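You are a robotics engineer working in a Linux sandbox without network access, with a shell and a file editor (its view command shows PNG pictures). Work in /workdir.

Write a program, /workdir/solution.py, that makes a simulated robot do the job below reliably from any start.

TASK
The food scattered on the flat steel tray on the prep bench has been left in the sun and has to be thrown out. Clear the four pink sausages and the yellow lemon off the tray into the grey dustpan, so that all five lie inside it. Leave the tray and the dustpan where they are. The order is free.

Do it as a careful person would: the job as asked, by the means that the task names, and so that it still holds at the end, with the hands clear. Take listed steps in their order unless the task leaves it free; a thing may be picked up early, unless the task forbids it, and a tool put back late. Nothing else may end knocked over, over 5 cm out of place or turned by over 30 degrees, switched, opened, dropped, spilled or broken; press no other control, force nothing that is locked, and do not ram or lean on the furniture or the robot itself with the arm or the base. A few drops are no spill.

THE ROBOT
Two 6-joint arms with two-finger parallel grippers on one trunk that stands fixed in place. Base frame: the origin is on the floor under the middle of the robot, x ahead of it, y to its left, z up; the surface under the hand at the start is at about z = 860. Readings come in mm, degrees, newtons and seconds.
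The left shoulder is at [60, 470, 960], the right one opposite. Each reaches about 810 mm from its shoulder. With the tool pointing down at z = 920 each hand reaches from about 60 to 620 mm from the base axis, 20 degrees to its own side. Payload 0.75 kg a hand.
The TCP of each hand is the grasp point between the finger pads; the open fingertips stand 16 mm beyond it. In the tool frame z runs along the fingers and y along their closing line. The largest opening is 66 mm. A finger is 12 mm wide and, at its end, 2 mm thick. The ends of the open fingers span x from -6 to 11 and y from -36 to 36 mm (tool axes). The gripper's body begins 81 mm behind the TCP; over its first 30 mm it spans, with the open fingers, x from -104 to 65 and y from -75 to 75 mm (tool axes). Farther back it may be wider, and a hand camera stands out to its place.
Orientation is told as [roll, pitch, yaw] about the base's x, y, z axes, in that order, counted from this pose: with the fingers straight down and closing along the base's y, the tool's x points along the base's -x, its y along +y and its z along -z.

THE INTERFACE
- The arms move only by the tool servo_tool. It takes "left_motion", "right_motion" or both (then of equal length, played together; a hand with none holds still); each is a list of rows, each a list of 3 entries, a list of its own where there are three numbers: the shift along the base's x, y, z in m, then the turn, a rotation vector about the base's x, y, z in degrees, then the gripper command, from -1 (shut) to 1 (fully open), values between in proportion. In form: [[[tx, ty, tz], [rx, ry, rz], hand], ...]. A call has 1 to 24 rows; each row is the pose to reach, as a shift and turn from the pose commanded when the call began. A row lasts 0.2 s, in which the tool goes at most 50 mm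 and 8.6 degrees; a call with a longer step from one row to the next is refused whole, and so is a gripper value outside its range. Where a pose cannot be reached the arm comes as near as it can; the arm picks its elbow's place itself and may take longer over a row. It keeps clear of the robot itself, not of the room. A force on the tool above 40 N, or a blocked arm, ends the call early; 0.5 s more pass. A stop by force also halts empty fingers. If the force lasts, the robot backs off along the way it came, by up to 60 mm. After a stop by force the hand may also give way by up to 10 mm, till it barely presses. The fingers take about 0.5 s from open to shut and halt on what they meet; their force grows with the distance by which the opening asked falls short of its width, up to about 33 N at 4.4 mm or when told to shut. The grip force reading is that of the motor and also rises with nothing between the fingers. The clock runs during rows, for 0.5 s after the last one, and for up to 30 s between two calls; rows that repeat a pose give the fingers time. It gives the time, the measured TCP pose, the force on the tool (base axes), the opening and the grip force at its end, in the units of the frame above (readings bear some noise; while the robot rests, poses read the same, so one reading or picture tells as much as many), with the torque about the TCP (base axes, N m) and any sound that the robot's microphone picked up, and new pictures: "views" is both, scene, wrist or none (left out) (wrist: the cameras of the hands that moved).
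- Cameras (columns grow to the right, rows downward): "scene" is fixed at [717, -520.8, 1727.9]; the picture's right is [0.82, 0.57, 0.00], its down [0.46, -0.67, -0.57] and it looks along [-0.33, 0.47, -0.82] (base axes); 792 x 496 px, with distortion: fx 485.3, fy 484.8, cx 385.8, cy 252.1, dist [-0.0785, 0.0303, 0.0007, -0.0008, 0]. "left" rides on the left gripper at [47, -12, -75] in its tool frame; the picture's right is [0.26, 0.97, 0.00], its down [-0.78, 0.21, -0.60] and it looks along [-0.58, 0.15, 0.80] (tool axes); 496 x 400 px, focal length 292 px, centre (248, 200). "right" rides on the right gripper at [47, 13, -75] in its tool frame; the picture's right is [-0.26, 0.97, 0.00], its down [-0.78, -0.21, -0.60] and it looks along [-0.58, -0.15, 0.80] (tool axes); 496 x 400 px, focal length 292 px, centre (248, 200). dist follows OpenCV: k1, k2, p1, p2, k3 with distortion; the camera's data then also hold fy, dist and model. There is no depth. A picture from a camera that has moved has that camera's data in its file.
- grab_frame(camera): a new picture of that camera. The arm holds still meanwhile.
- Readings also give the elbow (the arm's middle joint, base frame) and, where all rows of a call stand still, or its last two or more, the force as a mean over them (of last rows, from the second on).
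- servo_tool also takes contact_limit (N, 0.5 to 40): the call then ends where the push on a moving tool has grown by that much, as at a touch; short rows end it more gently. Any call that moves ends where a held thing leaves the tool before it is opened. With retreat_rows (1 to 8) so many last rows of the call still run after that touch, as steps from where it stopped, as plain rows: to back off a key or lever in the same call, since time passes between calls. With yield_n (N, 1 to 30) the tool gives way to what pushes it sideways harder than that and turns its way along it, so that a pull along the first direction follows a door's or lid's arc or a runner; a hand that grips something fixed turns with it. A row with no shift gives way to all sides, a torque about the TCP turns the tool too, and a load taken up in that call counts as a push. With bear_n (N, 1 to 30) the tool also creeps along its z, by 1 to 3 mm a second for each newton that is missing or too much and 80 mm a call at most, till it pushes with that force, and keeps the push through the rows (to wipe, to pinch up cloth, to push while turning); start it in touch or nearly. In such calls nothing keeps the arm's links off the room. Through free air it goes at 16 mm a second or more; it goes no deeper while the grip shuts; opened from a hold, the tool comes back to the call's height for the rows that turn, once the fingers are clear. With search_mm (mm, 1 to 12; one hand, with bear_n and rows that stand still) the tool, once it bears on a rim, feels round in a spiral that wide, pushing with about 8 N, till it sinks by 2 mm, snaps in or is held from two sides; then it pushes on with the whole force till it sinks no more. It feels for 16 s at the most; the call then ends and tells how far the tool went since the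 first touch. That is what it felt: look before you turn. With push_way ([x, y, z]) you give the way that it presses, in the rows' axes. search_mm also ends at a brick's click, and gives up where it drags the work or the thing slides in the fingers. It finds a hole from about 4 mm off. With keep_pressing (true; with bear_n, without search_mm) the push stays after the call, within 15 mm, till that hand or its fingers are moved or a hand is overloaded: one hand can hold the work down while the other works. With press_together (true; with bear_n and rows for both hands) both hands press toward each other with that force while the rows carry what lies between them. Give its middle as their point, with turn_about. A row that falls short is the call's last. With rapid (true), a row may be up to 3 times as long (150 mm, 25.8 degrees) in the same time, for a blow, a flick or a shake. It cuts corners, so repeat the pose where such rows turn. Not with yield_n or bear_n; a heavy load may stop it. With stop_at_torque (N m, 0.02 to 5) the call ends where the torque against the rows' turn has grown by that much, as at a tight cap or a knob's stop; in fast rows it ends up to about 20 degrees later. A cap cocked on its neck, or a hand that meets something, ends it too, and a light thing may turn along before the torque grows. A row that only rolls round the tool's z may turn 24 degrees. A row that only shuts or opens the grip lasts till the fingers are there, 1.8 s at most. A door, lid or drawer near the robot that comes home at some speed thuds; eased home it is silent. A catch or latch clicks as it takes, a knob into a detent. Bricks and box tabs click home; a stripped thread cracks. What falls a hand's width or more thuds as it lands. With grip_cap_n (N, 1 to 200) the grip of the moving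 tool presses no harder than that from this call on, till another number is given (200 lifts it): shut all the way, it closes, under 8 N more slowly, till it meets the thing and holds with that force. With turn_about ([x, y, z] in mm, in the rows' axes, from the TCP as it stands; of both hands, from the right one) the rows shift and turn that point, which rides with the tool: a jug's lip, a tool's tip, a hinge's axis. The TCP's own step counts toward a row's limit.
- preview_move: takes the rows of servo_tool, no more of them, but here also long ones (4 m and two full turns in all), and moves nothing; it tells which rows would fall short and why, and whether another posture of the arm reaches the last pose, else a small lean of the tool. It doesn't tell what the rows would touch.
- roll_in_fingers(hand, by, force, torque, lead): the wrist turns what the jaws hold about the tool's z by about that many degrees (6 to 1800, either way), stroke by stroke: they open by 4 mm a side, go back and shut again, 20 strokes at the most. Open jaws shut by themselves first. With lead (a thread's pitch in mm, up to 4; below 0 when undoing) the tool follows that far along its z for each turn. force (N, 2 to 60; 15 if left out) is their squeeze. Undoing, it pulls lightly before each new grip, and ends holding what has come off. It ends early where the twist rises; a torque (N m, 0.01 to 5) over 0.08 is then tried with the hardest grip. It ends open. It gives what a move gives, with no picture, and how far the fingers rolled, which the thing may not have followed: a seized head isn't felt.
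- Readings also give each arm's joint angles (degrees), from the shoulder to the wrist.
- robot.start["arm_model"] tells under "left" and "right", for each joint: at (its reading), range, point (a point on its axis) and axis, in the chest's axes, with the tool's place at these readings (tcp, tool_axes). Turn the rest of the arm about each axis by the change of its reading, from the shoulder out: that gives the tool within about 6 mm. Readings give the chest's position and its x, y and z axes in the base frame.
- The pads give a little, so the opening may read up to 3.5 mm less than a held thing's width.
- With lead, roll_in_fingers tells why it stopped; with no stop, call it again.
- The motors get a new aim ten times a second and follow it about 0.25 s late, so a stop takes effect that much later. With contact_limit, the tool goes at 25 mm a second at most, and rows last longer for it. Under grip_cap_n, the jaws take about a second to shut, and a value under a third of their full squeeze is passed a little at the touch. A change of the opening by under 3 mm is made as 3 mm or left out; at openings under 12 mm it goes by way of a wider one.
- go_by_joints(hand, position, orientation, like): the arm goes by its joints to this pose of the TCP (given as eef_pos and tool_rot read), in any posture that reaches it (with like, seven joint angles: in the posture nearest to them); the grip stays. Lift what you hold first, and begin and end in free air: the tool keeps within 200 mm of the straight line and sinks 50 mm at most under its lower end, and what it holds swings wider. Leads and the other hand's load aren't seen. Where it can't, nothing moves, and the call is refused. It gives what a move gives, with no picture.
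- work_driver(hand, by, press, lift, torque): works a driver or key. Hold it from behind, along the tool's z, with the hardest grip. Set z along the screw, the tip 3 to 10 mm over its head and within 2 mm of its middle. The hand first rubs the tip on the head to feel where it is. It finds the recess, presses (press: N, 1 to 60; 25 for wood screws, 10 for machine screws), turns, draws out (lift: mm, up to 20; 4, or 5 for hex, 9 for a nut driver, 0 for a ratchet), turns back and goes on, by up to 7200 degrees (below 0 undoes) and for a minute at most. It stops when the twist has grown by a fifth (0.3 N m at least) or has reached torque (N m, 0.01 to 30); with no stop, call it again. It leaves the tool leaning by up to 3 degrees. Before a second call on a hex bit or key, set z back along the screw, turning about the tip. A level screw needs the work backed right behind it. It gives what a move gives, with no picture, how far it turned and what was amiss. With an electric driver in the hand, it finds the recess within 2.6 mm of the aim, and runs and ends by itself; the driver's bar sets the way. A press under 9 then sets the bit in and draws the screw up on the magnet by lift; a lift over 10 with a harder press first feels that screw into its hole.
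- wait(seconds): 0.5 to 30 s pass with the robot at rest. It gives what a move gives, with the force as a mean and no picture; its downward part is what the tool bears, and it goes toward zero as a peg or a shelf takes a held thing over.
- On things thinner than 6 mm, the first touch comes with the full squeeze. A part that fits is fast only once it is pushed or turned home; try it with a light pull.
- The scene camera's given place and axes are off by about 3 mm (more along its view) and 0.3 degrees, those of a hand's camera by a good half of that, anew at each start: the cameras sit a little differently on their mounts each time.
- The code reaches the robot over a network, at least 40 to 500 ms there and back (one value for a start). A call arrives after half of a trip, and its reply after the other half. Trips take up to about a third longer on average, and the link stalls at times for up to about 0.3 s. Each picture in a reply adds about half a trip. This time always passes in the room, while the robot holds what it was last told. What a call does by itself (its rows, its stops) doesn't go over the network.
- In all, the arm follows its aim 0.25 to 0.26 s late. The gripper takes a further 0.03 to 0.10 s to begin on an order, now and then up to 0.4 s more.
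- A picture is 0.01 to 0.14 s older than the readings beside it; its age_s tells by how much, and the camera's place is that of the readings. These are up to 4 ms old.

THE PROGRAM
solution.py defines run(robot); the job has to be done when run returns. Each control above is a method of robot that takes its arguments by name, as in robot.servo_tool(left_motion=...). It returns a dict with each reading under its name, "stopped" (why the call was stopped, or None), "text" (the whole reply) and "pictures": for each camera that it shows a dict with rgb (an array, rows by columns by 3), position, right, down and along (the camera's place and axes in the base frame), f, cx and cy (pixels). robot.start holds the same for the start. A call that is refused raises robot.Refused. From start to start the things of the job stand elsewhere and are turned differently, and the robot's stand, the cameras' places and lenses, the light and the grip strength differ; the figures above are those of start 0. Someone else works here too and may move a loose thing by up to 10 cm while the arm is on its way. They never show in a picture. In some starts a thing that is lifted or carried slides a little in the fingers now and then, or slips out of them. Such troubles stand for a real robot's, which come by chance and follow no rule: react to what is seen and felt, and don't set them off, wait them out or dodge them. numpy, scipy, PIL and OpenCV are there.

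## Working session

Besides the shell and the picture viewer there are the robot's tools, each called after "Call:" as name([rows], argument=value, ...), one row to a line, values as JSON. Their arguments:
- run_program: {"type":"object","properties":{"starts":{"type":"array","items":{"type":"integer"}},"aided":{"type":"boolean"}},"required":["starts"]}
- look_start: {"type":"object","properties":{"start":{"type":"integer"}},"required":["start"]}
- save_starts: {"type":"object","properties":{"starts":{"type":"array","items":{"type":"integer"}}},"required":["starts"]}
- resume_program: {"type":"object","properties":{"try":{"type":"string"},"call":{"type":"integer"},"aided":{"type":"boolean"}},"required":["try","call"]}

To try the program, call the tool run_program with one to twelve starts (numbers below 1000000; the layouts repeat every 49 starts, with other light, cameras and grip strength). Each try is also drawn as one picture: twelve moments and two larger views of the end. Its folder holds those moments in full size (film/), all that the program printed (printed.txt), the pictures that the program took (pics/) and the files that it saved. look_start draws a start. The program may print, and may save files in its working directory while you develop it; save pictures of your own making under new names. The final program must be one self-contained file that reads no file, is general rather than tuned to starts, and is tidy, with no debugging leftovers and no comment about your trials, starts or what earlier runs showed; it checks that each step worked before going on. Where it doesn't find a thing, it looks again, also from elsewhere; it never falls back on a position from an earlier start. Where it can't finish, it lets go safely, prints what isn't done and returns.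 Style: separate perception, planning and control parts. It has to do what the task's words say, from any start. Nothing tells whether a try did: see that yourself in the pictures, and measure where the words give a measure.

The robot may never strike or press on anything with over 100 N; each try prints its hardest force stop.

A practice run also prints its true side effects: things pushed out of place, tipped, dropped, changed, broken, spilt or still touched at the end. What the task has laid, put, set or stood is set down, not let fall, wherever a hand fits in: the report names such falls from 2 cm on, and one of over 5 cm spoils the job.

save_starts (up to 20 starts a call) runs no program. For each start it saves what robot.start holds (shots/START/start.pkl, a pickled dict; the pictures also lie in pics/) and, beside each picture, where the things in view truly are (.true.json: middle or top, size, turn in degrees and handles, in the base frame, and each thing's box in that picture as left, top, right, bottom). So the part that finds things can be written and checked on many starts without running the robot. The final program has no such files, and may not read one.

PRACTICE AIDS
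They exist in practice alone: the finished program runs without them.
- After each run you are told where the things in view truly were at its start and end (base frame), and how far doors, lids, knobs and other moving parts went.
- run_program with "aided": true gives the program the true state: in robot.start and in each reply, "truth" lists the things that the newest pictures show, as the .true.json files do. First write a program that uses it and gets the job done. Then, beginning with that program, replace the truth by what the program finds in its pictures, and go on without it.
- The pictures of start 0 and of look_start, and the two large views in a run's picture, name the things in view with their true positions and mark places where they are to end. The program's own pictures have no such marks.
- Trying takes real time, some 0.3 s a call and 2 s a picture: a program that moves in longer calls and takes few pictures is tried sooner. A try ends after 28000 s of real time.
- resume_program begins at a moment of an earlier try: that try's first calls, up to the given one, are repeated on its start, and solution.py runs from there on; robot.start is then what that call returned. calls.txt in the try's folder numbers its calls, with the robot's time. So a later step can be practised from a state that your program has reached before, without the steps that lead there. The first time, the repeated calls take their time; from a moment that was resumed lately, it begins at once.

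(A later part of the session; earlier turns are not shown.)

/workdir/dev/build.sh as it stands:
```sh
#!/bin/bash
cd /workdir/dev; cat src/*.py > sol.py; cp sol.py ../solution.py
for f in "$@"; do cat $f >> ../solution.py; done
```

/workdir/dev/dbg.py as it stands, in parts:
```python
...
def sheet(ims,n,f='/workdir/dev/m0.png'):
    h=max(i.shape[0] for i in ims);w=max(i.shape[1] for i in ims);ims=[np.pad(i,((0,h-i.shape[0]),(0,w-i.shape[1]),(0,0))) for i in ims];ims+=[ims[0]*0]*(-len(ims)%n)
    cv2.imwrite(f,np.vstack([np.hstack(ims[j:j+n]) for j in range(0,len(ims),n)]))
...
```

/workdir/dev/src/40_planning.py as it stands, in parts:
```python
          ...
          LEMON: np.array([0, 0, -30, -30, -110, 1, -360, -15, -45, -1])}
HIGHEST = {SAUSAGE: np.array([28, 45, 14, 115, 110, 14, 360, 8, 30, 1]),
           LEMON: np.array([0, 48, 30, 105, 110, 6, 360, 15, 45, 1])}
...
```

```bash
cd /workdir/dev; cat src/50_control.py src/60_job.py; cat trace.py rp.py sh.py dbg.py t1.py
```

```text
# ================================================================ control

ROW_TIME, MOST_ROWS = 0.2, 24


def route(hand, start, end, longest, widest):
    """Steps along a straight line, turning the way that the wrist's range allows."""
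    ends = np.array([six_of(pose @ DOWN) for pose in (start, end)])
    for six, pose in zip(ends, (start, end)):
        waist = joints_of(hand, pose)[0]
        six[3] = (six[3] - waist + 180) % 360 - 180 + waist
    change = ends[1] - ends[0]
    count = int(max(norm(change[:3]) / longest, norm(change[3:]) / widest)) + 1
    return pose_of(np.linspace(*ends, count + 1)[1:]) @ DOWN


def friction(hand, joints):
    """The lead, in degrees, that each joint needs before it moves."""
    radius = norm(wrist_offset(SIDE[hand], forward(hand, joints))[:2])
    return np.array([0.13, 0.45 + radius / 680, 0.3, 0.15, 0.2, 0.1])


def sag(hand, tool):
    """The shift and turn that make up for the outstretched arm's sag."""
    outward = (tool[:3, 3] - shoulder_at(SIDE[hand])) * [1, 1, 0]
    radius, outward = norm(outward), unit(outward)
    return np.r_[2 * outward + 0.05 * (radius - 370) * Z, 0.0043 * (radius - 315) * np.cross(outward, Z)]


class Arms:
    """Moves the hands to true poses, leading each joint by what friction and sag hold back."""

    def __init__(self, robot, world):
        self.robot, self.world, self.reply = robot, world, robot.start
        self.command = {hand: read_pose(self.reply, hand) for hand in HANDS}
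        self.opening = {hand: OPEN for hand in HANDS}
        self.bias = {hand: np.zeros(6) for hand in HANDS}
        self.sense = {hand: np.zeros(6) for hand in HANDS}

    def width(self, hand):
        return self.reply[hand + "_gripper_width"]

    def send(self, hand, commands, **options):
        """Plays commanded poses; tells whether they all ran."""
        for first in range(0, len(commands), MOST_ROWS):
            batch = commands[first:first + MOST_ROWS]
            steps = [difference(self.command[hand], pose) for pose in batch]
            grip = 2 * self.opening[hand] / OPEN - 1
            rows = [[(step[:3] / 1000).tolist(), step[3:].tolist(), grip] for step in steps]
            self.reply = self.robot.servo_tool(**{hand + "_motion": rows}, **options)
            self.world.follow(self.reply)
            if self.reply["stopped"]:
                self.command[hand] = read_pose(self.reply, hand)
                self.bias[hand], self.sense[hand] = np.zeros(6), np.zeros(6)
                return False
            self.command[hand] = batch[-1]
        return True

    def lead(self, hand):
        """How far each joint's command, less the sag, is ahead of its reading."""
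        command = self.command[hand]
        return joints_of(hand, displaced(command, -sag(hand, command))) - self.world.joints[hand]

    def move(self, hand, target, speed):
        """Goes straight to a true pose; tells whether nothing stopped the hand."""
        world, commands = self.world, [self.command[hand]]
        start, lead = world.joints[hand], self.lead(hand)
        sense, turned = self.sense[hand].copy(), start.copy()
        for pose in route(hand, world.tool(hand), target, speed * ROW_TIME, 7.0):
            joints = world.joints_for(hand, pose)
            moving = np.abs(joints - turned) > 0.08
            sense[moving], turned[moving] = np.sign(joints - turned)[moving], joints[moving]
            lead = np.where(moving, self.bias[hand] + sense * friction(hand, joints), lead)
            led = forward(hand, joints + lead)
            commands += between(commands[-1], displaced(led, sag(hand, led)), 48.0, 8.4)
        if not self.send(hand, commands[1:] + commands[-1:]):
            return False
        surprise = self.lead(hand) - sense * friction(hand, world.joints[hand]) - self.bias[hand]
        self.bias[hand] += 0.6 * surprise * (turned != start)
        self.sense[hand] = sense
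        return True

    def settle(self, hand, target, speed=60.0, within=1.2):
        """Moves to a true pose and corrects what remains; tells whether nothing stopped the hand."""
        for _ in range(4):
            error = difference(self.world.tool(hand), target)
            if norm(error[:3]) < within and norm(error[3:]) < 1.0:
                break
            if not self.move(hand, target, speed):
                return False
        return True

    def grip(self, hand, opening, **options):
        self.opening[hand] = opening
        return self.send(hand, 3 * [self.command[hand]], **options)

    def look(self, camera):
        """Takes a picture; returns the things that it confirms."""
        picture = self.robot.grab_frame(camera=camera)
        return self.world.observe({**self.reply, "pictures": picture["pictures"]}, camera)


# ================================================================ the job

PARKED = {hand: tool_pose([250, 330 * SIDE[hand], 1120]) for hand in HANDS}
SEARCH_SPOTS = [(380, -110), (380, 110), (620, 110), (620, -110),
                (560, -330), (300, -330), (300, 300), (520, 300)]
HELD_WIDTH = {SAUSAGE: (17.0, 30.0), LEMON: (46.0, 63.0)}
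GRIP_FORCE = 6.0
MOST_STEPS = 14


def nearer_hand(spot):
    return "left" if spot[1] > 0 else "right"


class Job:
    def __init__(self, robot):
        self.world = World(robot.start)
        self.arms, self.planner = Arms(robot, self.world), Planner(self.world)
        self.active, self.last_seen = set(HANDS), {}
        for camera in ("scene",) + HANDS:
            self.world.observe(robot.start, camera)

    # ---- getting about

    def rise(self, hand):
        tool = self.world.tool(hand)
        clear = self.planner.raised(hand, tool)
        return clear[2, 3] < tool[2, 3] + 8 or self.arms.move(hand, clear, 80)

    def travel(self, hand, target, speed=170.0):
        """Goes to a pose in free air, with the other hand out of the way."""
        self.park(OTHER[hand])
        self.active.add(hand)
        return any(self.rise(hand) and self.arms.move(hand, target, speed) for _ in range(2))

    def park(self, hand):
        if hand in self.active and self.rise(hand):
            self.arms.opening[hand] = OPEN
            if self.arms.move(hand, PARKED[hand], 200):
                self.active.remove(hand)

    # ---- looking

    def view(self, spot, hand=None, swing=0.0):
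        """Looks at a spot from above; returns the things that the picture confirms."""
        hand = hand or nearer_hand(spot)
        self.travel(hand, lookout(hand, np.asarray(spot), swing=swing))
        return self.arms.look(hand)

    def overview(self):
        for hand in HANDS:
            self.park(hand)
        return self.arms.look("scene")

    def pan_middle(self):
        return (self.world.pose(self.world.pan) @ shift(40 * X))[:3, 3]

    def search(self):
        """Looks for what is missing: where it was last seen, from afar, and then all over."""
        world = self.world
        for thing in world.missing():
            if not thing.known and thing.last_pose is not None:
                self.view(thing.last_pose[:3, 3])
        if world.missing():
            self.overview()
        for swing, spot in product((0, 25), SEARCH_SPOTS):
            if world.missing():
                self.view(spot, swing=swing * SIDE[nearer_hand(spot)])

    def survey(self):
        """Finds everything and has a closer look at it."""
        self.search()
        food = [self.world.pose(thing)[:3, 3] for thing in self.world.food if thing.known]
        if food and self.world.pan.known:
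            hand = nearer_hand(self.pan_middle())
            self.view(np.mean(food, 0), hand)
            self.view(self.pan_middle(), hand)

    def inspect(self):
        """Tells whether new pictures show all the food in the dustpan."""
        seen = set()
        for hand in sorted(HANDS, key=lambda hand: hand not in self.active):
            if not seen.issuperset(self.world.food):
                seen.update(self.view(self.pan_middle(), hand))
        if not seen.issuperset(self.world.food):
            seen.update(self.overview())
        for thing in set(self.world.food) - seen:
            self.world.forget(thing)
        return all(map(self.planner.is_inside, self.world.food))

    # ---- handling

    def holds(self, step):
        least, most = HELD_WIDTH[step.thing.shape]
        return least < self.arms.width(step.hand) < most

    def approach(self, step):
        """Brings the fingers round a thing, looking on the way; gives up if it has been moved."""
        world, arms, hand, thing = self.world, self.arms, step.hand, step.thing
        planned = world.pose(thing)

        def short_of_it(distance):
            return level(world.pose(thing)) @ step.grip @ shift(-distance * Z)

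        if not self.travel(hand, self.planner.raised(hand, short_of_it(70))):
            return False
        arms.opening[hand] = ENTRY_WIDTH[thing.shape]
        for distance in (45, 22, 0, 0):
            world.loosen(thing, World.NUDGED)
            arms.look(hand)
            change = difference(planned, level(world.pose(thing)))
            if not (thing.known and world.pan.known) or norm(change[:2]) > 12 or abs(change[5]) > 15:
                return False
            if not arms.settle(hand, short_of_it(distance), within=1.5 + distance / 10):
                return False
        return True

    def pick(self, step):
        """Grasps and lifts a thing; tells whether the hand holds it."""
        world, arms, hand, thing = self.world, self.arms, step.hand, step.thing
        if self.approach(step):
            arms.grip(hand, 0, grip_cap_n=GRIP_FORCE)
            if self.holds(step):
                world.grasp(thing, hand)
                arms.look(hand)
                return True
            arms.grip(hand, ENTRY_WIDTH[thing.shape])
            world.forget(thing)
        self.withdraw(hand)
        return False

    def withdraw(self, hand):
        self.rise(hand)
        self.arms.opening[hand] = OPEN

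    def lower(self, step):
        """Carries the held thing to its place, looking on the way; tells whether it got there."""
        world, arms, planner, hand = self.world, self.arms, self.planner, step.hand
        for stage in ("lifted", "above"):
            if not (self.rise(hand) and self.holds(step)):
                return False
            arms.look(hand)
            if step.stand is None:
                if not world.pan.known:
                    return False
                planner.choose_place(step, 2 if stage == "lifted" else 0)
            planned = planner.release_pose(step)
            if not self.travel(hand, planner.raised(hand, planned), 110):
                return False
        for height in (30, 8, 0):
            goal = planner.release_pose(step)
            if norm(difference(planned, goal)[:3]) > 10 or not (step.stand is not None or world.pan.known):
                return False
            target = within_reach(hand, shift(height * Z) @ goal) if height else goal
            if not (arms.settle(hand, target, within=1.5 + height / 15) and self.holds(step)):
                return False
            if height:
                arms.look(hand)
        return True

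    def deliver(self, step):
        """Sets the held thing down at its place or, failing that, back where it came from."""
        world, hand, thing = self.world, step.hand, step.thing
        back = step._replace(stand=level(world.pose(thing)))
        for attempt in (step, step, step, back, back):
            if self.lower(attempt) or not self.holds(step):
                break
        held, pose = self.holds(step), world.pose(thing)
        floor = BENCH + DUSTPAN.FLOOR if attempt.stand is None else TRAY_FLOOR
        world.put(thing, resting(thing.shape, pose, floor), World.RELEASED)
        if held:
            self.arms.grip(hand, RELEASE_WIDTH[thing.shape])
        else:
            world.forget(thing)
        self.withdraw(hand)
        if thing not in self.view(pose[:3, 3], hand):
            world.forget(thing)

    # ---- the whole

    def work(self):
        """Tells whether all the food has been seen lying in the dustpan."""
        self.survey()
        for _ in range(MOST_STEPS):
            self.search()
            if not self.world.pan.known:
                return False
            if self.planner.outside():
                step = self.planner.next_step()
                if self.pick(step):
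                    self.deliver(step)
            elif self.world.missing():
                return False
            elif self.inspect():
                return True
        return False

    def finish(self):
        for hand in HANDS:
            self.park(hand)

    def report(self):
        if not self.world.pan.known:
            return "Not done: the dustpan wasn't found."
        left = [thing.shape.name + ("" if thing.known else " (not found)")
                for thing in self.world.food if not self.planner.is_inside(thing)]
        return "Not done. Not seen in the dustpan: " + ", ".join(left)


def run(robot):
    job = Job(robot)
    done = job.work()
    job.finish()
    print("All four sausages and the lemon lie in the dustpan." if done else job.report())


# ---- development tracing
import pickle as _pk, time as _tm
np.set_printoptions(precision=1, suppress=True, linewidth=220)
_LOG = open("trace.txt", "w"); _N = [0]
def T(*a): print(*a, file=_LOG, flush=True)
def _draw(w, reply, cam):
    v = View(reply, cam)
    if cam != 'scene': v.mask_fingers(shift(w.state[w.mount_error[cam]]) @ v.mount)
    im = reply['pictures'][cam]['rgb'][..., ::-1].copy()
    for th, P, uv, n, g in w.outlines(v, w.state):
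        off, wt = v.nearest_edges(th.shape.signal, uv, n, 3, True)
        for u, a, o in zip(uv, wt, off): cv2.circle(im, tuple(int(round(x * 8)) for x in u), 10, (0, 200, 0) if a > 0.4 and abs(o) < 2.5 else (0, 0, 255), -1, cv2.LINE_AA, 3)
    cv2.putText(im, f"{_N[0]}", (5, im.shape[0] - 10), 0, 0.8, (255, 255, 0), 2)
    cv2.imwrite(f"v{_N[0]:03d}.jpg", im)
_obs = World.observe
def _observe(w, reply, cam):
    _N[0] += 1; t0 = _tm.process_time(); before = w.tool(cam) if cam != 'scene' else None
    _pk.dump((w.state, w.covariance, w.joints, [(t.known, t.holder, t.last_pose) for t in [w.pan] + w.food], {k: v for k, v in reply.items() if k != 'pictures'}, {cam: reply['pictures'][cam]}), open(f"o{_N[0]:03d}.pkl", "wb"))
    out = _obs(w, reply, cam); _draw(w, reply, cam)
    T(f"  look {_N[0]} {cam} t={reply['t']:.0f} cpu={_tm.process_time()-t0:.1f}", ''.join('+' if t in out else ('.' if t.known else 'X') for t in [w.pan] + w.food), '' if before is None else difference(before, w.tool(cam)))
    return out
World.observe = _observe
_mv = Arms.move
def _move(a, hand, wps, *args, **kw):
    ok = _mv(a, hand, wps, *args, **kw); r = a.reply
    T(f"  move {hand[0]} to", wps[:3, 3], 'err', difference(wps, a.world.tool(hand)), 'F', np.array(r[hand + '_contact_force']), 'w', r[hand + '_gripper_width'], 'd', round(norm(wrist_offset(SIDE[hand], read_pose(r, hand)))), r['stopped'] or '')
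    return ok
Arms.move = _move
_gr = Arms.grip
def _grip(a, hand, opening, **kw):
    ok = _gr(a, hand, opening, **kw); r = a.reply
    T(f"  grip {hand[0]} {opening} {kw} ->", r[hand + '_gripper_width'], r[hand + '_finger_force'], r['stopped'] or '')
    return ok
Arms.grip = _grip
_ns = Planner.next_step
def _next_step(p):
    t0 = _tm.process_time(); s = _ns(p)
    T("STEP", s.hand, s.thing.shape.name, p.world.food.index(s.thing), s.flip, 'at', six_of(p.world.pose(s.thing)), 'relay to ' + str(six_of(s.stand)) if s.stand is not None else '', f"cpu={_tm.process_time()-t0:.0f}")
    T("   ", str(p.moves).replace("\n", "\n    "))
    return s
Planner.next_step = _next_step
_se = Packing.search
def _search(pk, *a):
    c, m = _se(pk, *a); T(f"   search n={len(m)} side={pk.side} cost={c:.1f} worst={pk.faults(m.ravel()).max():.1f}", m[0]); return c, m
Packing.search = _search
def _wrap(cls, name):
    f = getattr(cls, name)
    def g(self, *a, **k):
        T(name.upper()); r = f(self, *a, **k); T(name.upper(), '->', r); return r
    setattr(cls, name, g)
for _n in ('approach', 'lower', 'inspect'): _wrap(Job, _n)
_ob2 = World.observe
def _observe2(w, reply, cam):
    out = _ob2(w, reply, cam)
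    for t in w.food:
        if t.holder: T("     inhand", w.state[t.slot])
    tr = reply.get('truth')
    if tr:
        s = []
        for t in w.known():
            six = six_of(w.pose(t)); c = [x for x in tr if x['name'] == t.shape.name]
            if c:
                x = min(c, key=lambda x: norm(x['centre'] - six[:3]))
                d = six[:3] - x['centre'] - [0, 0, -32 * (t is w.pan)] - 3 * (t.shape is LEMON) * w.pose(t)[:3, 0]
                if norm(d) < 35: s.append(f"{([w.pan]+w.food).index(t)}:{d[0]:.0f},{d[1]:.0f},{d[2]:.0f},{(six[3]-x.get('yaw',0)+90)%180-90:.0f}")
        T("     vs truth", *s)
    return out
World.observe = _observe2
def _look(a, camera):
    p = a.robot.grab_frame(camera=camera)
    return a.world.observe({**a.reply, "pictures": p["pictures"], "truth": p.get("truth")}, camera)
Arms.look = _look
from sol import *; import pickle,glob,sys
from dbg import draw,sheet
np.set_printoptions(precision=1,suppress=True,linewidth=200)
def load(run,n):
    d=sorted(glob.glob('/workdir/runs/*'+run+'*'))[-1]
    st,cov,joints,flags,reply,pics=pickle.load(open(f'{d}/o{n:03d}.pkl','rb'));reply['pictures']=pics
    w=World(reply);w.state,w.covariance,w.joints=st,cov,joints
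    for t,f in zip([w.pan]+w.food,flags):
        t.known,t.holder=f[:2]
        if len(f)>2: t.last_pose=f[2]
    return w,reply,list(pics)[0]
if __name__=='__main__':
    ims=[]
    for n in map(int,sys.argv[3:]):
        w,reply,cam=load(sys.argv[1],n);out=w.observe(reply,cam);v=View(reply,cam)
        if cam!='scene': v.mask_fingers(shift(w.state[w.mount_error[cam]])@v.mount)
        f=w.fit(v,w.state);A=[w.pan]+w.food
        print(n,cam,''.join('+' if t in out else ('.' if t.known else 'X') for t in A),{A.index(t):f'{f.matched[t]:.0f}/{f.seen[t]}' for t in f.seen})
        im=draw(w,reply,cam);cv2.putText(im,str(n),(5,im.shape[0]-10),0,0.8,(255,255,0),2);ims.append(im)
    sheet(ims,int(sys.argv[2]))
import sys,glob,cv2,numpy as np
from dbg import sheet
d=sorted(glob.glob('/workdir/runs/*'+sys.argv[1]+'*'))[-1];n=int(sys.argv[2])
ims=[cv2.imread(f'{d}/v{int(k):03d}.jpg') for k in sys.argv[3:]]
sheet([cv2.resize(i,(496,int(i.shape[0]*496/i.shape[1]))) for i in ims],n)
from sol import *
def draw(w,reply,cam,state=None,scale=1):
    v=View(reply,cam);state=w.state if state is None else state
    if cam!='scene': v.mask_fingers(shift(state[w.mount_error[cam]])@v.mount)
    im=reply['pictures'][cam]['rgb'][...,::-1].copy();im[v.free==0]=im[v.free==0]*0.6+np.array([60,0,0])
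    im=cv2.resize(im,None,fx=scale,fy=scale,interpolation=cv2.INTER_CUBIC)
    for th,P,uv,n,g in w.outlines(v,state):
        off,wt=v.nearest_edges(th.shape.signal,uv,n,3,True)
        for u,a,o in zip(uv,wt,off): cv2.circle(im,tuple(int(round(((x+.5)*scale-.5)*8)) for x in u),8,(0,200,0) if a>0.4 and abs(o)<(1 if cam=='scene' else 2.5) else (0,0,255),-1,cv2.LINE_AA,3)
    return im
def sheet(ims,n,f='/workdir/dev/m0.png'):
    h=max(i.shape[0] for i in ims);w=max(i.shape[1] for i in ims);ims=[np.pad(i,((0,h-i.shape[0]),(0,w-i.shape[1]),(0,0))) for i in ims];ims+=[ims[0]*0]*(-len(ims)%n)
    cv2.imwrite(f,np.vstack([np.hstack(ims[j:j+n]) for j in range(0,len(ims),n)]))
COL=[(255,0,0),(0,0,255),(0,160,0),(0,150,200),(200,0,200),(60,60,60),(200,200,0),(0,100,255)]
def scatter(series,title='',size=(270,230)):
    W,H=size;im=np.full((H,W,3),255,np.uint8);P=np.vstack([np.c_[x,y] for x,y in series]);lo,hi=P.min(0),P.max(0);hi=np.maximum(hi,lo+1e-3)
    px=lambda p:(int(10+(p[0]-lo[0])/(hi[0]-lo[0])*(W-20)),int(H-20-(p[1]-lo[1])/(hi[1]-lo[1])*(H-45)))
    cv2.line(im,px((lo[0],0)),px((hi[0],0)),(200,200,200))
    for k,(x,y) in enumerate(series):
        for p in zip(x,y): cv2.circle(im,px(p),2,COL[k%8],-1)
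    cv2.putText(im,f'{title} y {lo[1]:.2f}..{hi[1]:.2f}',(3,12),0,0.42,(0,0,0));cv2.putText(im,f'x {lo[0]:.0f}..{hi[0]:.0f}',(3,H-4),0,0.42,(0,0,0));cv2.rectangle(im,(0,0),(W-1,H-1),(0,0,0));return im
from sol import *; from util import load; import time,sys
np.set_printoptions(precision=1,suppress=True,linewidth=200)
def report(w,T):
    out=[]
    for th in [w.pan]+w.food:
        if not th.known: out.append(th.shape.name[0]+':----');continue
        six=six_of(w.pose(th));t=min([t for t in T if t['name']==th.shape.name],key=lambda t:np.hypot(*(t['centre'][:2]-six[:2])))
        d=six[:3]-t['centre']-[3*(th.shape is LEMON),0,0];out.append(f"{th.shape.name[0]}:{d[0]:.0f},{d[1]:.0f},{(six[3]-t.get('yaw',0)+180)%360-180:.0f}")
    return ' '.join(out)
if __name__=='__main__':
  for i in map(int,sys.argv[1:]):
    s,T=load(i);t0=time.time();w=World(s);w.observe(s,'scene');print(i,round(time.time()-t0,1),report(w,T),flush=True)
    c=[len(w.observe(s,h)) for h in HANDS];print('    ',c,round(time.time()-t0,1),report(w,T),flush=True)
```

```bash
cd /workdir/dev; sed -i 's/^GRIP_FORCE = 6.0/GRIP_FORCE = 12.0/; s/^MOST_STEPS = 14/MOST_STEPS = 18/; s/self.active, self.last_seen = set(HANDS), {}/self.active = set(HANDS)/' src/60_job.py
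sed -i 's/HIGHEST = {SAUSAGE: np.array(\[28,/HIGHEST = {SAUSAGE: np.array([33,/' src/40_planning.py; ./build.sh trace.py; grep -n "GRIP_FORCE =\|HIGHEST = " ../solution.py; cat ends.py util.py; ls ../runs; ls ../runs/012_start0 | head -20
```

```text
743:HIGHEST = {SAUSAGE: np.array([33, 45, 14, 115, 110, 14, 360, 8, 30, 1]),
1185:GRIP_FORCE = 12.0
import sys,glob,cv2,numpy as np
from dbg import sheet
ims=[]
for d in sorted(sum([glob.glob('/workdir/runs/'+a+'*') for a in sys.argv[2:]],[])):
    v=sorted(glob.glob(d+'/v*.jpg')) or sorted(glob.glob(d+'/pics/*.png'))
    f=cv2.imread(d+'/film.png');a=f[600:1000,0:640];b=cv2.imread(v[-1]);b=cv2.resize(b,(int(b.shape[1]*400/b.shape[0]),400))[:,:496]
    im=np.hstack([a,b]);cv2.putText(im,d.split('/')[-1],(5,25),0,0.8,(255,255,0),2);ims.append(cv2.resize(im,None,fx=0.75,fy=0.75,interpolation=cv2.INTER_AREA))
sheet(ims,int(sys.argv[1]))
import numpy as np, cv2, json, pickle
def load(i):
    s=pickle.load(open(f'/workdir/shots/{i}/start.pkl','rb'))
    t=json.load(open(f'/workdir/shots/{i}/pics/000_scene.true.json'))['things']
    return s,t
def proj(p,X):
    d=np.asarray(X,float)-p['position']
    x=d@p['right']/(d@p['along']); y=d@p['down']/(d@p['along'])
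    if p.get('dist') is not None:
        k1,k2,p1,p2,k3=p['dist']; r=x*x+y*y; g=1+k1*r+k2*r*r+k3*r**3
        x,y=x*g+2*p1*x*y+p2*(r+2*x*x), y*g+p1*(r+2*y*y)+2*p2*x*y
    return np.stack([p['cx']+p['f']*x,p['cy']+p.get('fy',p['f'])*y],-1)
003_start0
004_start0
005_start0
005_start2
005_start7
006_start0
007_start0
008_start0
008_start4
009_start0
009_start4
010_start8
011_start1
011_start5
011_start8
012_start0
012_start14
012_start7
012_start8
013_start0
013_start5
calls.txt
film
film.png
o001.pkl
o002.pkl
o003.pkl
o004.pkl
o005.pkl
o006.pkl
o007.pkl
o008.pkl
o009.pkl
o010.pkl
o011.pkl
o012.pkl
o013.pkl
o014.pkl
o015.pkl
o016.pkl
o017.pkl
```

Call:
run_program(starts=[1,3,15,19,22,2], aided=true)

```text
start 1: the program ran to its end; ended at 286 s after 140 calls; force stops 0; side effects: none; picture: runs/014_start1/film.png
truly, at the start (base frame, mm): lemon middle [340.0, -65.0, 892.0], turned 0.0 degrees; dustpan middle [684.0, -114.0, 892.0], turned 89.0 degrees; sausage middle [350.0, -190.0, 876.0], turned 2.0 degrees; sausage middle [360.0, -130.0, 876.0], turned -2.0 degrees; sausage middle [345.0, -5.0, 876.0], turned 2.0 degrees; sausage middle [350.0, 50.0, 876.0], turned 0.0 degrees; potato middle [370.0, 230.0, 886.0], turned 0.0 degrees; steel tray middle [350.0, -70.0, 870.0], turned -90.0 degrees
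truly, at the end (base frame, mm): lemon middle [601.0, -61.0, 892.0], turned 65.0 degrees; dustpan middle [684.0, -116.0, 892.0], turned 90.0 degrees; sausage middle [709.0, -63.0, 878.0], turned -15.0 degrees; sausage middle [687.0, -89.0, 876.0], turned -15.0 degrees; sausage middle [653.0, -125.0, 876.0], turned -6.0 degrees; sausage middle [691.0, -2.0, 877.0], turned 1.0 degrees; potato middle [370.0, 230.0, 886.0], turned 0.0 degrees; serving spoon middle [330.0, 650.0, 871.0], turned -90.0 degrees; steel tray middle [350.0, -70.0, 870.0], turned -90.0 degrees; berry bowl middle [570.0, 435.0, 894.0], turned -90.0 degrees
truly, parts that move: middle bench drawer slides from 0 (shut) to 360 (open) mm: 0 at the start, 0 to 0 on the way, 0 at the end; dial turns from 0 (shut) to 355 (open) degrees: 0 at the start, 0 to 0 on the way, 0 at the end
All four sausages and the lemon lie in the dustpan.

start 3: the program ran to its end; ended at 262 s after 157 calls; force stops 1, the hardest at 40 N; side effects: none; picture: runs/014_start3/film.png
truly, at the start (base frame, mm): lemon middle [340.0, 35.0, 892.0], turned 0.0 degrees; dustpan middle [640.0, -69.0, 892.0], turned 89.0 degrees; sausage middle [350.0, -90.0, 876.0], turned 2.0 degrees; sausage middle [360.0, -30.0, 876.0], turned -2.0 degrees; sausage middle [345.0, 95.0, 876.0], turned 2.0 degrees; sausage middle [350.0, 150.0, 876.0], turned 0.0 degrees; steel tray middle [350.0, 30.0, 870.0], turned -90.0 degrees; potato middle [370.0, 330.0, 886.0], turned 0.0 degrees
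truly, at the end (base frame, mm): lemon middle [590.0, -63.0, 892.0], turned 47.0 degrees; dustpan middle [640.0, -69.0, 892.0], turned 89.0 degrees; sausage middle [673.0, 3.0, 876.0], turned 30.0 degrees; sausage middle [656.0, -53.0, 876.0], turned 41.0 degrees; sausage middle [586.0, 2.0, 876.0], turned 18.0 degrees; sausage middle [595.0, 37.0, 877.0], turned 4.0 degrees; potato middle [370.0, 330.0, 886.0], turned 0.0 degrees; steel tray middle [350.0, 30.0, 870.0], turned -90.0 degrees; berry bowl middle [570.0, 535.0, 894.0], turned -90.0 degrees; small enamel baking dish middle [625.0, 375.0, 890.0], turned 0.0 degrees; serving spoon middle [330.0, 750.0, 871.0], turned -90.0 degrees
truly, parts that move: middle bench drawer slides from 0 (shut) to 360 (open) mm: 0 at the start, 0 to 0 on the way, 0 at the end; right bench drawer slides from 0 (shut) to 360 (open) mm: 0 at the start, 0 to 0 on the way, 0 at the end; dial turns from 0 (shut) to 355 (open) degrees: 0 at the start, 0 to 0 on the way, 0 at the end
All four sausages and the lemon lie in the dustpan.

start 15: the program ran to its end; ended at 309 s after 152 calls; force stops 0; side effects: none; picture: runs/014_start15/film.png
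truly, at the start (base frame, mm): lemon middle [390.0, -15.0, 892.0], turned 0.0 degrees; dustpan middle [709.0, -145.0, 892.0], turned 87.0 degrees; sausage middle [400.0, -140.0, 876.0], turned 2.0 degrees; sausage middle [410.0, -80.0, 876.0], turned -2.0 degrees; sausage middle [395.0, 45.0, 876.0], turned 2.0 degrees; sausage middle [400.0, 100.0, 876.0], turned 0.0 degrees; steel tray middle [400.0, -20.0, 870.0], turned -90.0 degrees; potato middle [420.0, 280.0, 886.0], turned 0.0 degrees
truly, at the end (base frame, mm): lemon middle [646.0, -137.0, 892.0], turned 33.0 degrees; dustpan middle [709.0, -145.0, 892.0], turned 87.0 degrees; sausage middle [702.0, -33.0, 877.0], turned 4.0 degrees; sausage middle [736.0, -71.0, 876.0], turned 31.0 degrees; sausage middle [653.0, -76.0, 876.0], turned 25.0 degrees; sausage middle [719.0, -126.0, 876.0], turned 44.0 degrees; potato middle [420.0, 280.0, 886.0], turned 0.0 degrees; serving spoon middle [380.0, 700.0, 871.0], turned -90.0 degrees; steel tray middle [400.0, -20.0, 870.0], turned -90.0 degrees
truly, parts that move: dial turns from 0 (shut) to 355 (open) degrees: 0 at the start, 0 to 0 on the way, 0 at the end; middle bench drawer slides from 0 (shut) to 360 (open) mm: 0 at the start, 0 to 0 on the way, 0 at the end
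All four sausages and the lemon lie in the dustpan.

start 19: the program ran to its end; ended at 322 s after 144 calls; force stops 0; side effects: none; picture: runs/014_start19/film.png
truly, at the start (base frame, mm): lemon middle [340.0, -65.0, 892.0], turned 0.0 degrees; dustpan middle [675.0, -107.0, 892.0], turned 85.0 degrees; sausage middle [350.0, -190.0, 876.0], turned 2.0 degrees; sausage middle [360.0, -130.0, 876.0], turned -2.0 degrees; sausage middle [345.0, -5.0, 876.0], turned 2.0 degrees; sausage middle [350.0, 50.0, 876.0], turned 0.0 degrees; potato middle [370.0, 230.0, 886.0], turned 0.0 degrees; steel tray middle [350.0, -70.0, 870.0], turned -90.0 degrees
truly, at the end (base frame, mm): lemon middle [593.0, -79.0, 892.0], turned 37.0 degrees; dustpan middle [675.0, -106.0, 892.0], turned 84.0 degrees; sausage middle [704.0, -43.0, 876.0], turned 28.0 degrees; sausage middle [694.0, -90.0, 876.0], turned 40.0 degrees; sausage middle [626.0, -28.0, 876.0], turned 9.0 degrees; sausage middle [629.0, 2.0, 877.0], turned 2.0 degrees; potato middle [370.0, 230.0, 886.0], turned 0.0 degrees; steel tray middle [350.0, -70.0, 870.0], turned -90.0 degrees
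truly, parts that move: middle bench drawer slides from 0 (shut) to 360 (open) mm: 0 at the start, 0 to 0 on the way, 0 at the end; dial turns from 0 (shut) to 355 (open) degrees: 0 at the start, 0 to 0 on the way, 0 at the end; right bench drawer slides from 0 (shut) to 360 (open) mm: 0 at the start, 0 to 0 on the way, 0 at the end
All four sausages and the lemon lie in the dustpan.

start 22: the program ran to its end; ended at 194 s after 155 calls; force stops 0; side effects: none; picture: runs/014_start22/film.png
truly, at the start (base frame, mm): lemon middle [340.0, 35.0, 892.0], turned 0.0 degrees; dustpan middle [635.0, 21.0, 892.0], turned 91.0 degrees; sausage middle [350.0, -90.0, 876.0], turned 2.0 degrees; sausage middle [360.0, -30.0, 876.0], turned -2.0 degrees; sausage middle [345.0, 95.0, 876.0], turned 2.0 degrees; sausage middle [350.0, 150.0, 876.0], turned 0.0 degrees; potato middle [370.0, 330.0, 886.0], turned 0.0 degrees; steel tray middle [350.0, 30.0, 870.0], turned -90.0 degrees; small enamel baking dish middle [625.0, 375.0, 890.0], turned 0.0 degrees
truly, at the end (base frame, mm): lemon middle [563.0, 18.0, 892.0], turned -29.0 degrees; dustpan middle [635.0, 21.0, 892.0], turned 91.0 degrees; sausage middle [630.0, 113.0, 877.0], turned -26.0 degrees; sausage middle [573.0, 98.0, 876.0], turned -43.0 degrees; sausage middle [661.0, 50.0, 876.0], turned -47.0 degrees; sausage middle [699.0, 98.0, 876.0], turned -48.0 degrees; potato middle [370.0, 330.0, 886.0], turned 0.0 degrees; steel tray middle [350.0, 30.0, 870.0], turned -90.0 degrees; berry bowl middle [570.0, 535.0, 894.0], turned -90.0 degrees; small enamel baking dish middle [625.0, 375.0, 890.0], turned 0.0 degrees
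truly, parts that move: dial turns from 0 (shut) to 355 (open) degrees: 0 at the start, 0 to 0 on the way, 0 at the end
All four sausages and the lemon lie in the dustpan.

start 2: the program ran to its end; ended at 214 s after 146 calls; force stops 0; side effects: none; picture: runs/014_start2/film.png
truly, at the start (base frame, mm): lemon middle [340.0, -65.0, 892.0], turned 0.0 degrees; dustpan middle [676.0, -24.0, 892.0], turned -94.0 degrees; sausage middle [350.0, -190.0, 876.0], turned 2.0 degrees; sausage middle [360.0, -130.0, 876.0], turned -2.0 degrees; sausage middle [345.0, -5.0, 876.0], turned 2.0 degrees; sausage middle [350.0, 50.0, 876.0], turned 0.0 degrees; steel tray middle [350.0, -70.0, 870.0], turned -90.0 degrees; potato middle [370.0, 230.0, 886.0], turned 0.0 degrees
truly, at the end (base frame, mm): lemon middle [609.0, -118.0, 892.0], turned 14.0 degrees; dustpan middle [676.0, -24.0, 892.0], turned -94.0 degrees; sausage middle [656.0, -48.0, 876.0], turned 15.0 degrees; sausage middle [699.0, -72.0, 876.0], turned 2.0 degrees; sausage middle [620.0, -17.0, 876.0], turned 13.0 degrees; sausage middle [709.0, -131.0, 877.0], turned -4.0 degrees; potato middle [370.0, 230.0, 886.0], turned 0.0 degrees; serving spoon middle [330.0, 650.0, 871.0], turned -90.0 degrees; steel tray middle [350.0, -70.0, 870.0], turned -90.0 degrees; berry bowl middle [570.0, 435.0, 894.0], turned -90.0 degrees; middle bench drawer middle [434.0, 370.0, 742.0], slid to 0.0 (shut 0.0, open 360.0); small enamel baking dish middle [625.0, 275.0, 890.0], turned 0.0 degrees
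truly, parts that move: middle bench drawer slides from 0 (shut) to 360 (open) mm: 0 at the start, 0 to 0 on the way, 0 at the end; dial turns from 0 (shut) to 355 (open) degrees: 0 at the start, 0 to 0 on the way, 0 at the end
All four sausages and the lemon lie in the dustpan.
```

```bash
cd /workdir/dev; python ends.py 2 014; for s in 1 3 15 19 22 2; do echo == $s; grep -c look ../runs/014_start$s/trace.txt; grep -E "STEP|-> False|X|force|stopp|blocked" ../runs/014_start$s/trace.txt | cut -c1-170; done
```

```text
== 1
57
STEP right sausage 2 0 at [ 349.2 -195.4  876.4    2.2   -0.3   -0. ]  cpu=28
  look 10 right t=50 cpu=0.4 ..X... [ 0.  0. -0.  0.  0. -0.]
STEP right sausage 1 0 at [ 372.2 -135.2  875.3   -4.3    0.1   -0. ]  cpu=21
STEP right sausage 4 0 at [344.8 -11.  876.    2.1  -0.    0.1]  cpu=14
  look 28 right t=167 cpu=0.3 ....X+ [ 0.   0.  -0.1 -0.  -0.   0. ]
  look 29 right t=170 cpu=0.1 ....X+ [ 0.   0.  -0.1 -0.  -0.   0. ]
  look 30 right t=173 cpu=0.1 ....X. [ 0. -0. -0. -0.  0. -0.]
  look 31 right t=175 cpu=0.6 .+..X. [-0.1 -0.1 -0.5  0.   0.  -0. ]
  look 32 right t=182 cpu=0.9 +.++X. [-0.1  0.2  0.1  0.  -0.   0.1]
  look 33 right t=187 cpu=0.2 ..+.X. [-0.1  0.4 -0.8  0.  -0.1 -0. ]
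  look 34 right t=189 cpu=0.1 ....X. [0. 0. 0. 0. 0. 0.]
  look 35 right t=195 cpu=0.2 +..+X+ [-0.3  0.6  0.4  0.2 -0.2 -0.1]
STEP right sausage 3 0 at [350.4  46.  875.9   0.    0.   -0. ]  cpu=6
STEP right lemon 0 0 at [345.6 -67.8 892.1  -0.3  -0.8  -0. ]  cpu=2
  look 54 right t=269 cpu=1.1 +.X... [-0.6  0.   0.3 -0.1 -0.   0.1]
  look 55 right t=272 cpu=0.6 +.X... [-0.1  0.  -0.1  0.  -0.  -0. ]
== 3
58
  look 1 scene t=0 cpu=1.7 +++++X 
STEP right sausage 2 0 at [ 214.8 -100.7  875.8   91.     0.1   -0.2]  cpu=20
  look 6 right t=36 cpu=1.1 ...X+. [-0.1  0.1  0.1  0.   0.   0. ]
APPROACH -> False
STEP right sausage 3 0 at [349.9 -89.2 875.8   2.2  -0.1   0. ]  cpu=17
STEP right sausage 2 0 at [358.6 -30.1 875.5  -1.8   0.    0. ]  cpu=9
STEP right sausage 1 0 at [343.7  95.3 876.2   2.1   0.3   0. ]  cpu=1
  move r to [564.8  -4.9 961.2] err [ 1.1  1.4  0.  -0.1  0.3  0.4] F [-21.8 -22.4  -7.3] w 23.7 d 586 stopped in row 2 (right hand): the force on the tool passed its lim
STEP left sausage 4 0 at [348.6 150.4 875.9   0.4   0.    0. ]  cpu=0
STEP right lemon 0 0 at [341.8  35.8 891.8  -1.4  -0.6   0. ]  cpu=0
== 15
57
STEP right sausage 1 0 at [ 400.8 -138.6  876.3    2.1   -0.5    0. ]  cpu=30
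STEP right sausage 2 0 at [410.6 -78.5 876.3  -1.9  -0.2   0.1]  cpu=21
  look 24 right t=143 cpu=0.5 ..X... [ 0. -0. -0. -0. -0.  0.]
STEP right sausage 4 0 at [396.1  46.4 875.8   2.   -0.1   0.1]  cpu=13
  look 26 right t=167 cpu=1.0 .X..++ [-0.  -0.2 -0.6  0.   0.2 -0.1]
  look 27 right t=172 cpu=0.1 .X..++ [ 0.  -0.1 -0.1  0.   0.   0. ]
  look 28 right t=174 cpu=0.1 .X...+ [-0.  -0.1  0.1  0.   0.  -0. ]
  look 29 right t=178 cpu=0.1 .X...+ [ 0.   0.  -0.1  0.   0.  -0. ]
  look 30 right t=182 cpu=0.2 .X...+ [-0.  0.  0.  0.  0. -0.]
  look 31 right t=185 cpu=0.9 .X..++ [-0.1 -0.  -0.1  0.1  0.1 -0. ]
  look 32 right t=192 cpu=0.2 +X++.+ [ 0.2 -0.1  0.   0.  -0.  -0. ]
  look 33 right t=195 cpu=0.2 +X.... [ 0.1 -0.2  0.2  0.  -0.  -0. ]
  look 34 right t=198 cpu=0.2 +X...+ [-0.3  0.  -0.3  0.  -0.  -0. ]
  look 35 right t=209 cpu=0.2 +X++.+ [ 0.5  0.4 -0.3  0.  -0.   0.1]
STEP right sausage 3 0 at [401.6 102.  875.4   0.1  -0.1   0.2]  cpu=6
STEP right lemon 0 180 at [401.2 -22.  891.2 174.   -0.1  -0. ]  cpu=3
== 19
58
STEP right sausage 2 0 at [ 345.  -188.9  876.1    1.7   -0.8   -0.2]  cpu=30
STEP left sausage 3 0 at [345.9  51.5 876.   -0.4  -0.2   0. ]  cpu=18
APPROACH -> False
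STEP left sausage 3 0 at [286.9  55.5 875.8  -1.    0.1   0.1]  cpu=19
STEP right sausage 4 0 at [ 357.2 -130.1  876.3   -2.2   -0.1   -0. ]  cpu=13
STEP right sausage 1 0 at [343.6  -5.  875.9   1.3  -0.5   0.1]  cpu=6
STEP right lemon 0 180 at [341.4 -64.8 890.9 178.4  13.5   0. ]  cpu=2
== 22
57
  look 1 scene t=0 cpu=2.2 +X+++X 
STEP left sausage 2 0 at [346.7 151.7 876.7   0.3  -0.4  -0. ]  cpu=7
STEP left sausage 4 0 at [342.1  96.9 877.    1.3   0.2   0.1]  cpu=1
STEP left sausage 1 0 at [355.2 -28.5 876.3  -1.5  -0.7   0.1]  cpu=1
  look 27 left t=90 cpu=1.0 .X+.+. [ 0.1 -0.  -0.6  0.1 -0.  -0. ]
  look 28 left t=92 cpu=0.1 .X+... [ 0.1  0.1 -0.4  0.  -0.  -0. ]
  look 29 left t=94 cpu=0.1 .X+... [ 0.1  0.   0.   0.  -0.1 -0. ]
  look 30 left t=96 cpu=0.2 .X+... [ 0.   0.   0.1  0.  -0.  -0. ]
  look 31 left t=98 cpu=1.0 .X+.+. [-0.3 -0.3 -0.2 -0.   0.  -0. ]
  look 32 left t=103 cpu=0.2 +X++.. [ 0.4 -0.3  0.7 -0.1 -0.1  0. ]
  look 33 left t=108 cpu=0.2 +X+..+ [-0.2  0.1  0.1  0.  -0.1  0. ]
  look 34 left t=111 cpu=0.2 +X+..+ [-0.  -0.2 -0.2  0.   0.   0. ]
  look 35 left t=117 cpu=0.2 +X++.+ [-0.1 -0.3 -0.2 -0.  -0.  -0. ]
STEP left sausage 3 0 at [346.2 -88.7 877.    2.5  -0.5   0. ]  cpu=1
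STEP left lemon 0 0 at [338.9  37.7 892.7  -1.9  -0.1   0. ]  cpu=0
== 2
58
STEP right sausage 2 0 at [ 343.2 -185.3  875.     2.2   -0.4    0. ]  cpu=7
  look 6 right t=20 cpu=1.0 +.+X.. [-1.  -1.2 -0.9 -0.1  0.1  0.2]
APPROACH -> False
STEP right sausage 2 0 at [ 279.6 -212.1  875.9    0.9    0.     0. ]  cpu=1
STEP right sausage 3 0 at [342.7  54.2 876.2  -0.1  -0.3  -0. ]  cpu=1
STEP right sausage 1 0 at [ 352.8 -126.4  875.8   -2.    -0.2    0.1]  cpu=0
STEP right sausage 4 0 at [337.5  -2.  875.9   2.3  -0.3   0.2]  cpu=0
STEP right lemon 0 180 at [337.3 -61.5 892.3 178.5   0.7   0. ]  cpu=0
```

View /workdir/dev/m0.png

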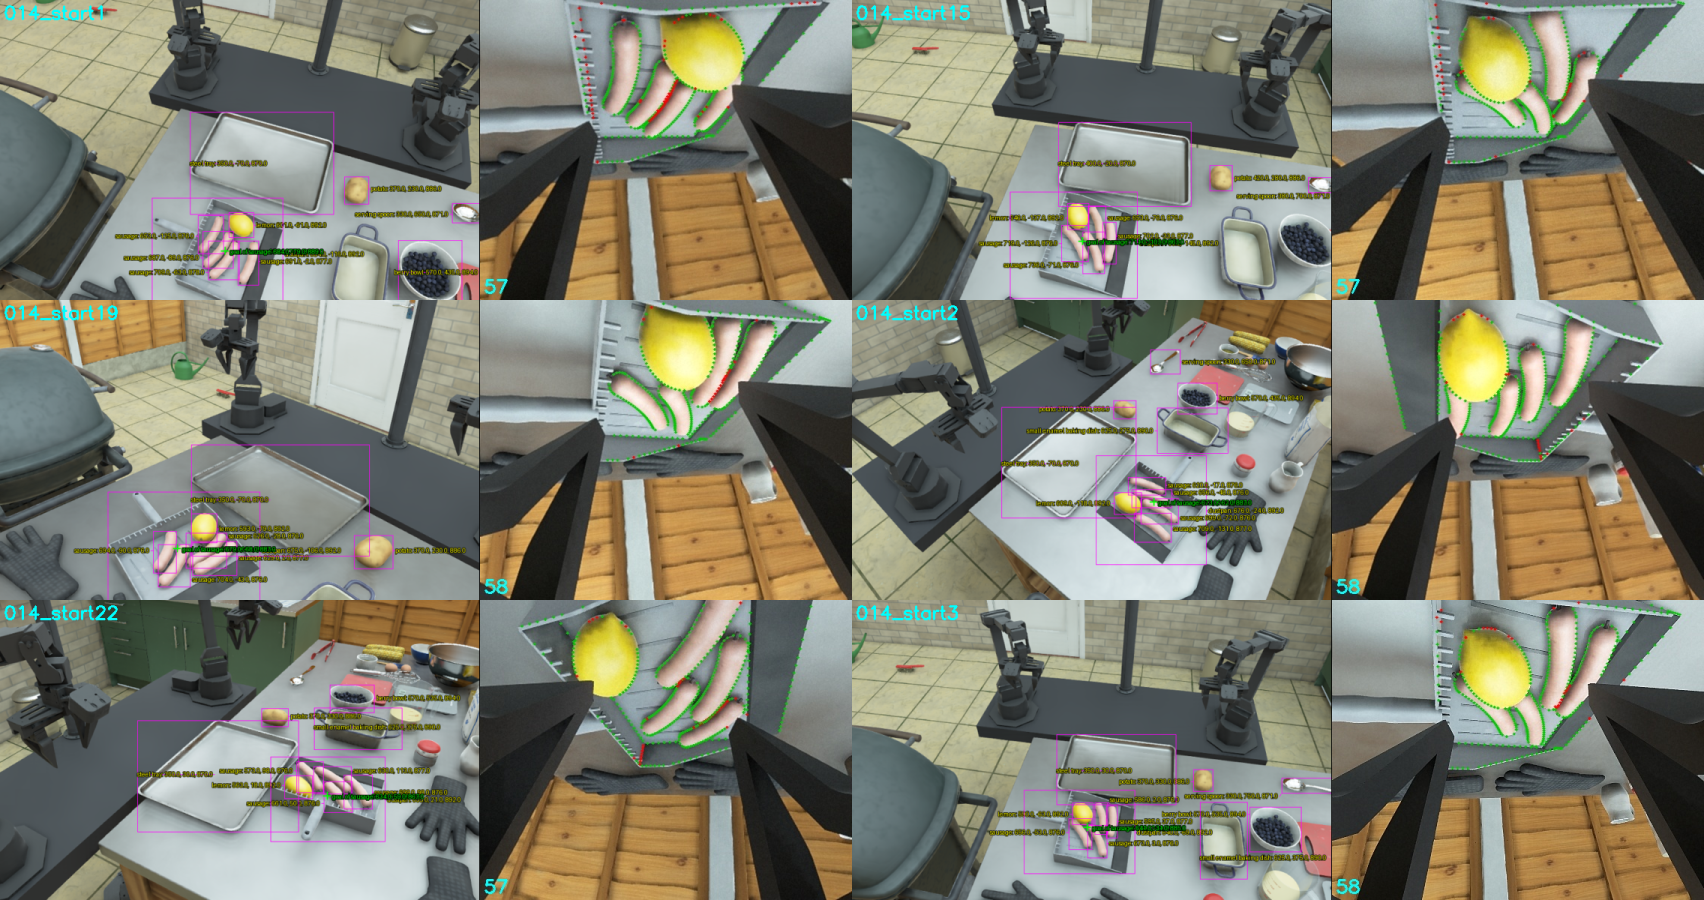

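```bash
cd /workdir/dev; cat > mix.py <<'E'
import sys,glob,cv2,numpy as np
from dbg import sheet
ims=[]
for a in sys.argv[2:]:
    r,ks=a.split(':');d=sorted(glob.glob('/workdir/runs/*'+r))[-1]
    for k in ks.split(','):
        i=cv2.imread(f'{d}/v{int(k):03d}.jpg');ims.append(cv2.resize(i,(496,int(i.shape[0]*496/i.shape[1]))))
sheet(ims,int(sys.argv[1]))
E
python mix.py 4 014_start15:24,26 014_start22:27 014_start1:10,28,54 014_start3:2,3,4,5,6 014_start19:46; head -30 ../runs/014_start3/trace.txt | cut -c1-150
```

```text
  look 1 scene t=0 cpu=1.7 +++++X 
     vs truth 0:2,2,0,0 1:4,2,0,-2
  look 2 left t=0 cpu=1.8 +++..+ [ 4.8  5.7  2.1 -0.1  1.4  2.7]
     vs truth 0:2,2,0,0 1:3,3,0,-2 2:3,2,-0,-0 5:3,2,-0,-0
  look 3 right t=0 cpu=0.2 +++... [ 3.  -1.2 -1.6 -0.4  0.5 -4.8]
     vs truth 0:2,1,0,0 1:3,1,-0,-1 2:3,1,0,0 5:3,0,-0,0
  move l to [ 250.  330. 1120.] err [ 1.4 -1.3 -3.6 -0.7  0.2  0.1] F [ 9.4 -7.8  7.1] w 66.0 d 426 
  move r to [ 242.4   -4.1 1041.2] err [-1.  -0.2 -1.1 -0.   1.  -0.2] F [ -6.7 -21.5  -8. ] w 66.0 d 559 
  look 4 right t=8 cpu=1.5 +++.++ [-0.2  0.4 -0.1 -0.   0.1 -0.1]
     vs truth 0:2,1,0,0 1:3,1,-0,-1 2:3,1,0,0 4:3,1,-0,0 5:3,1,-0,0
  move r to [517.3 -78.2 997. ] err [-3.9 -3.4 -0.5 -0.   0.3  0.8] F [-16.4 -14.6  -4.6] w 66.0 d 541 
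  look 5 right t=13 cpu=0.1 +..... [-3.   2.8  1.3  0.3  0.1 -0. ]
     vs truth 0:0,0,0,0 1:1,1,-0,-1 2:1,1,0,0 4:-0,1,-0,0 5:1,1,-0,0
   search n=5 side=None cost=11.7 worst=1.4 [ 33.   45.   -6.   74.2 -32.4  10.5 -61.    8.    2.6  -1. ]
   search n=5 side=-1 cost=8.7 worst=1.2 [ 33.   45.   -7.1  68.5 -29.8   7.  -61.3   6.3   1.7  -1. ]
STEP right sausage 2 0 at [ 214.8 -100.7  875.8   91.     0.1   -0.2]  cpu=20
    [[ 33.   45.   -7.1  68.5 -29.8   7.  -61.3   6.3   1.7  -1. ]
     [ 33.   44.9  -2.7  21.9 -12.7  12.2 -50.6  -7.5 -26.1  -1. ]
     [ 10.3  36.9   3.   70.   54.8   2.  -71.3   2.1   3.9  -1. ]
     [  7.9  30.9  -4.8 106.9  45.4   2.  -83.6  -0.1 -13.2   1. ]
     [  0.   29.7  -2.4  15.7  66.2   6.  -50.9   0.1 -10.8  -1. ]]
APPROACH
  move r to [ 217.9 -187.4  957.9] err [ 1.9  1.5  0.7 -0.8  0.9  1. ] F [ 9.7 10.2 -2.2] w 66.0 d 266 
  look 6 right t=36 cpu=1.1 ...X+. [-0.1  0.1  0.1  0.   0.   0. ]
     vs truth 0:0,0,0,0 1:1,1,-0,-1 2:1,1,0,0 4:0,1,-0,0 5:1,1,-0,0
APPROACH -> False
  move r to [ 170.7 -128.8 1050. ] err [-3.   3.6 -2.1  0.6  0.5  0.7] F [ -3.5 -14.4  -7.6] w 66.0 d 460 
  look 7 right t=41 cpu=1.2 ++++++ [-0.2 -0.7  0.  -0.1  0.1 -0. ]
     vs truth 0:0,0,0,0 1:1,1,-0,-1 2:0,1,0,-0 3:-0,1,-0,0 4:-0,1,-0,0 5:1,1,-0,0
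   search n=5 side=None cost=8.7 worst=1.2 [ 33.   45.   -7.1  68.5 -29.8   7.  -61.3   6.3   1.7  -1. ]
```

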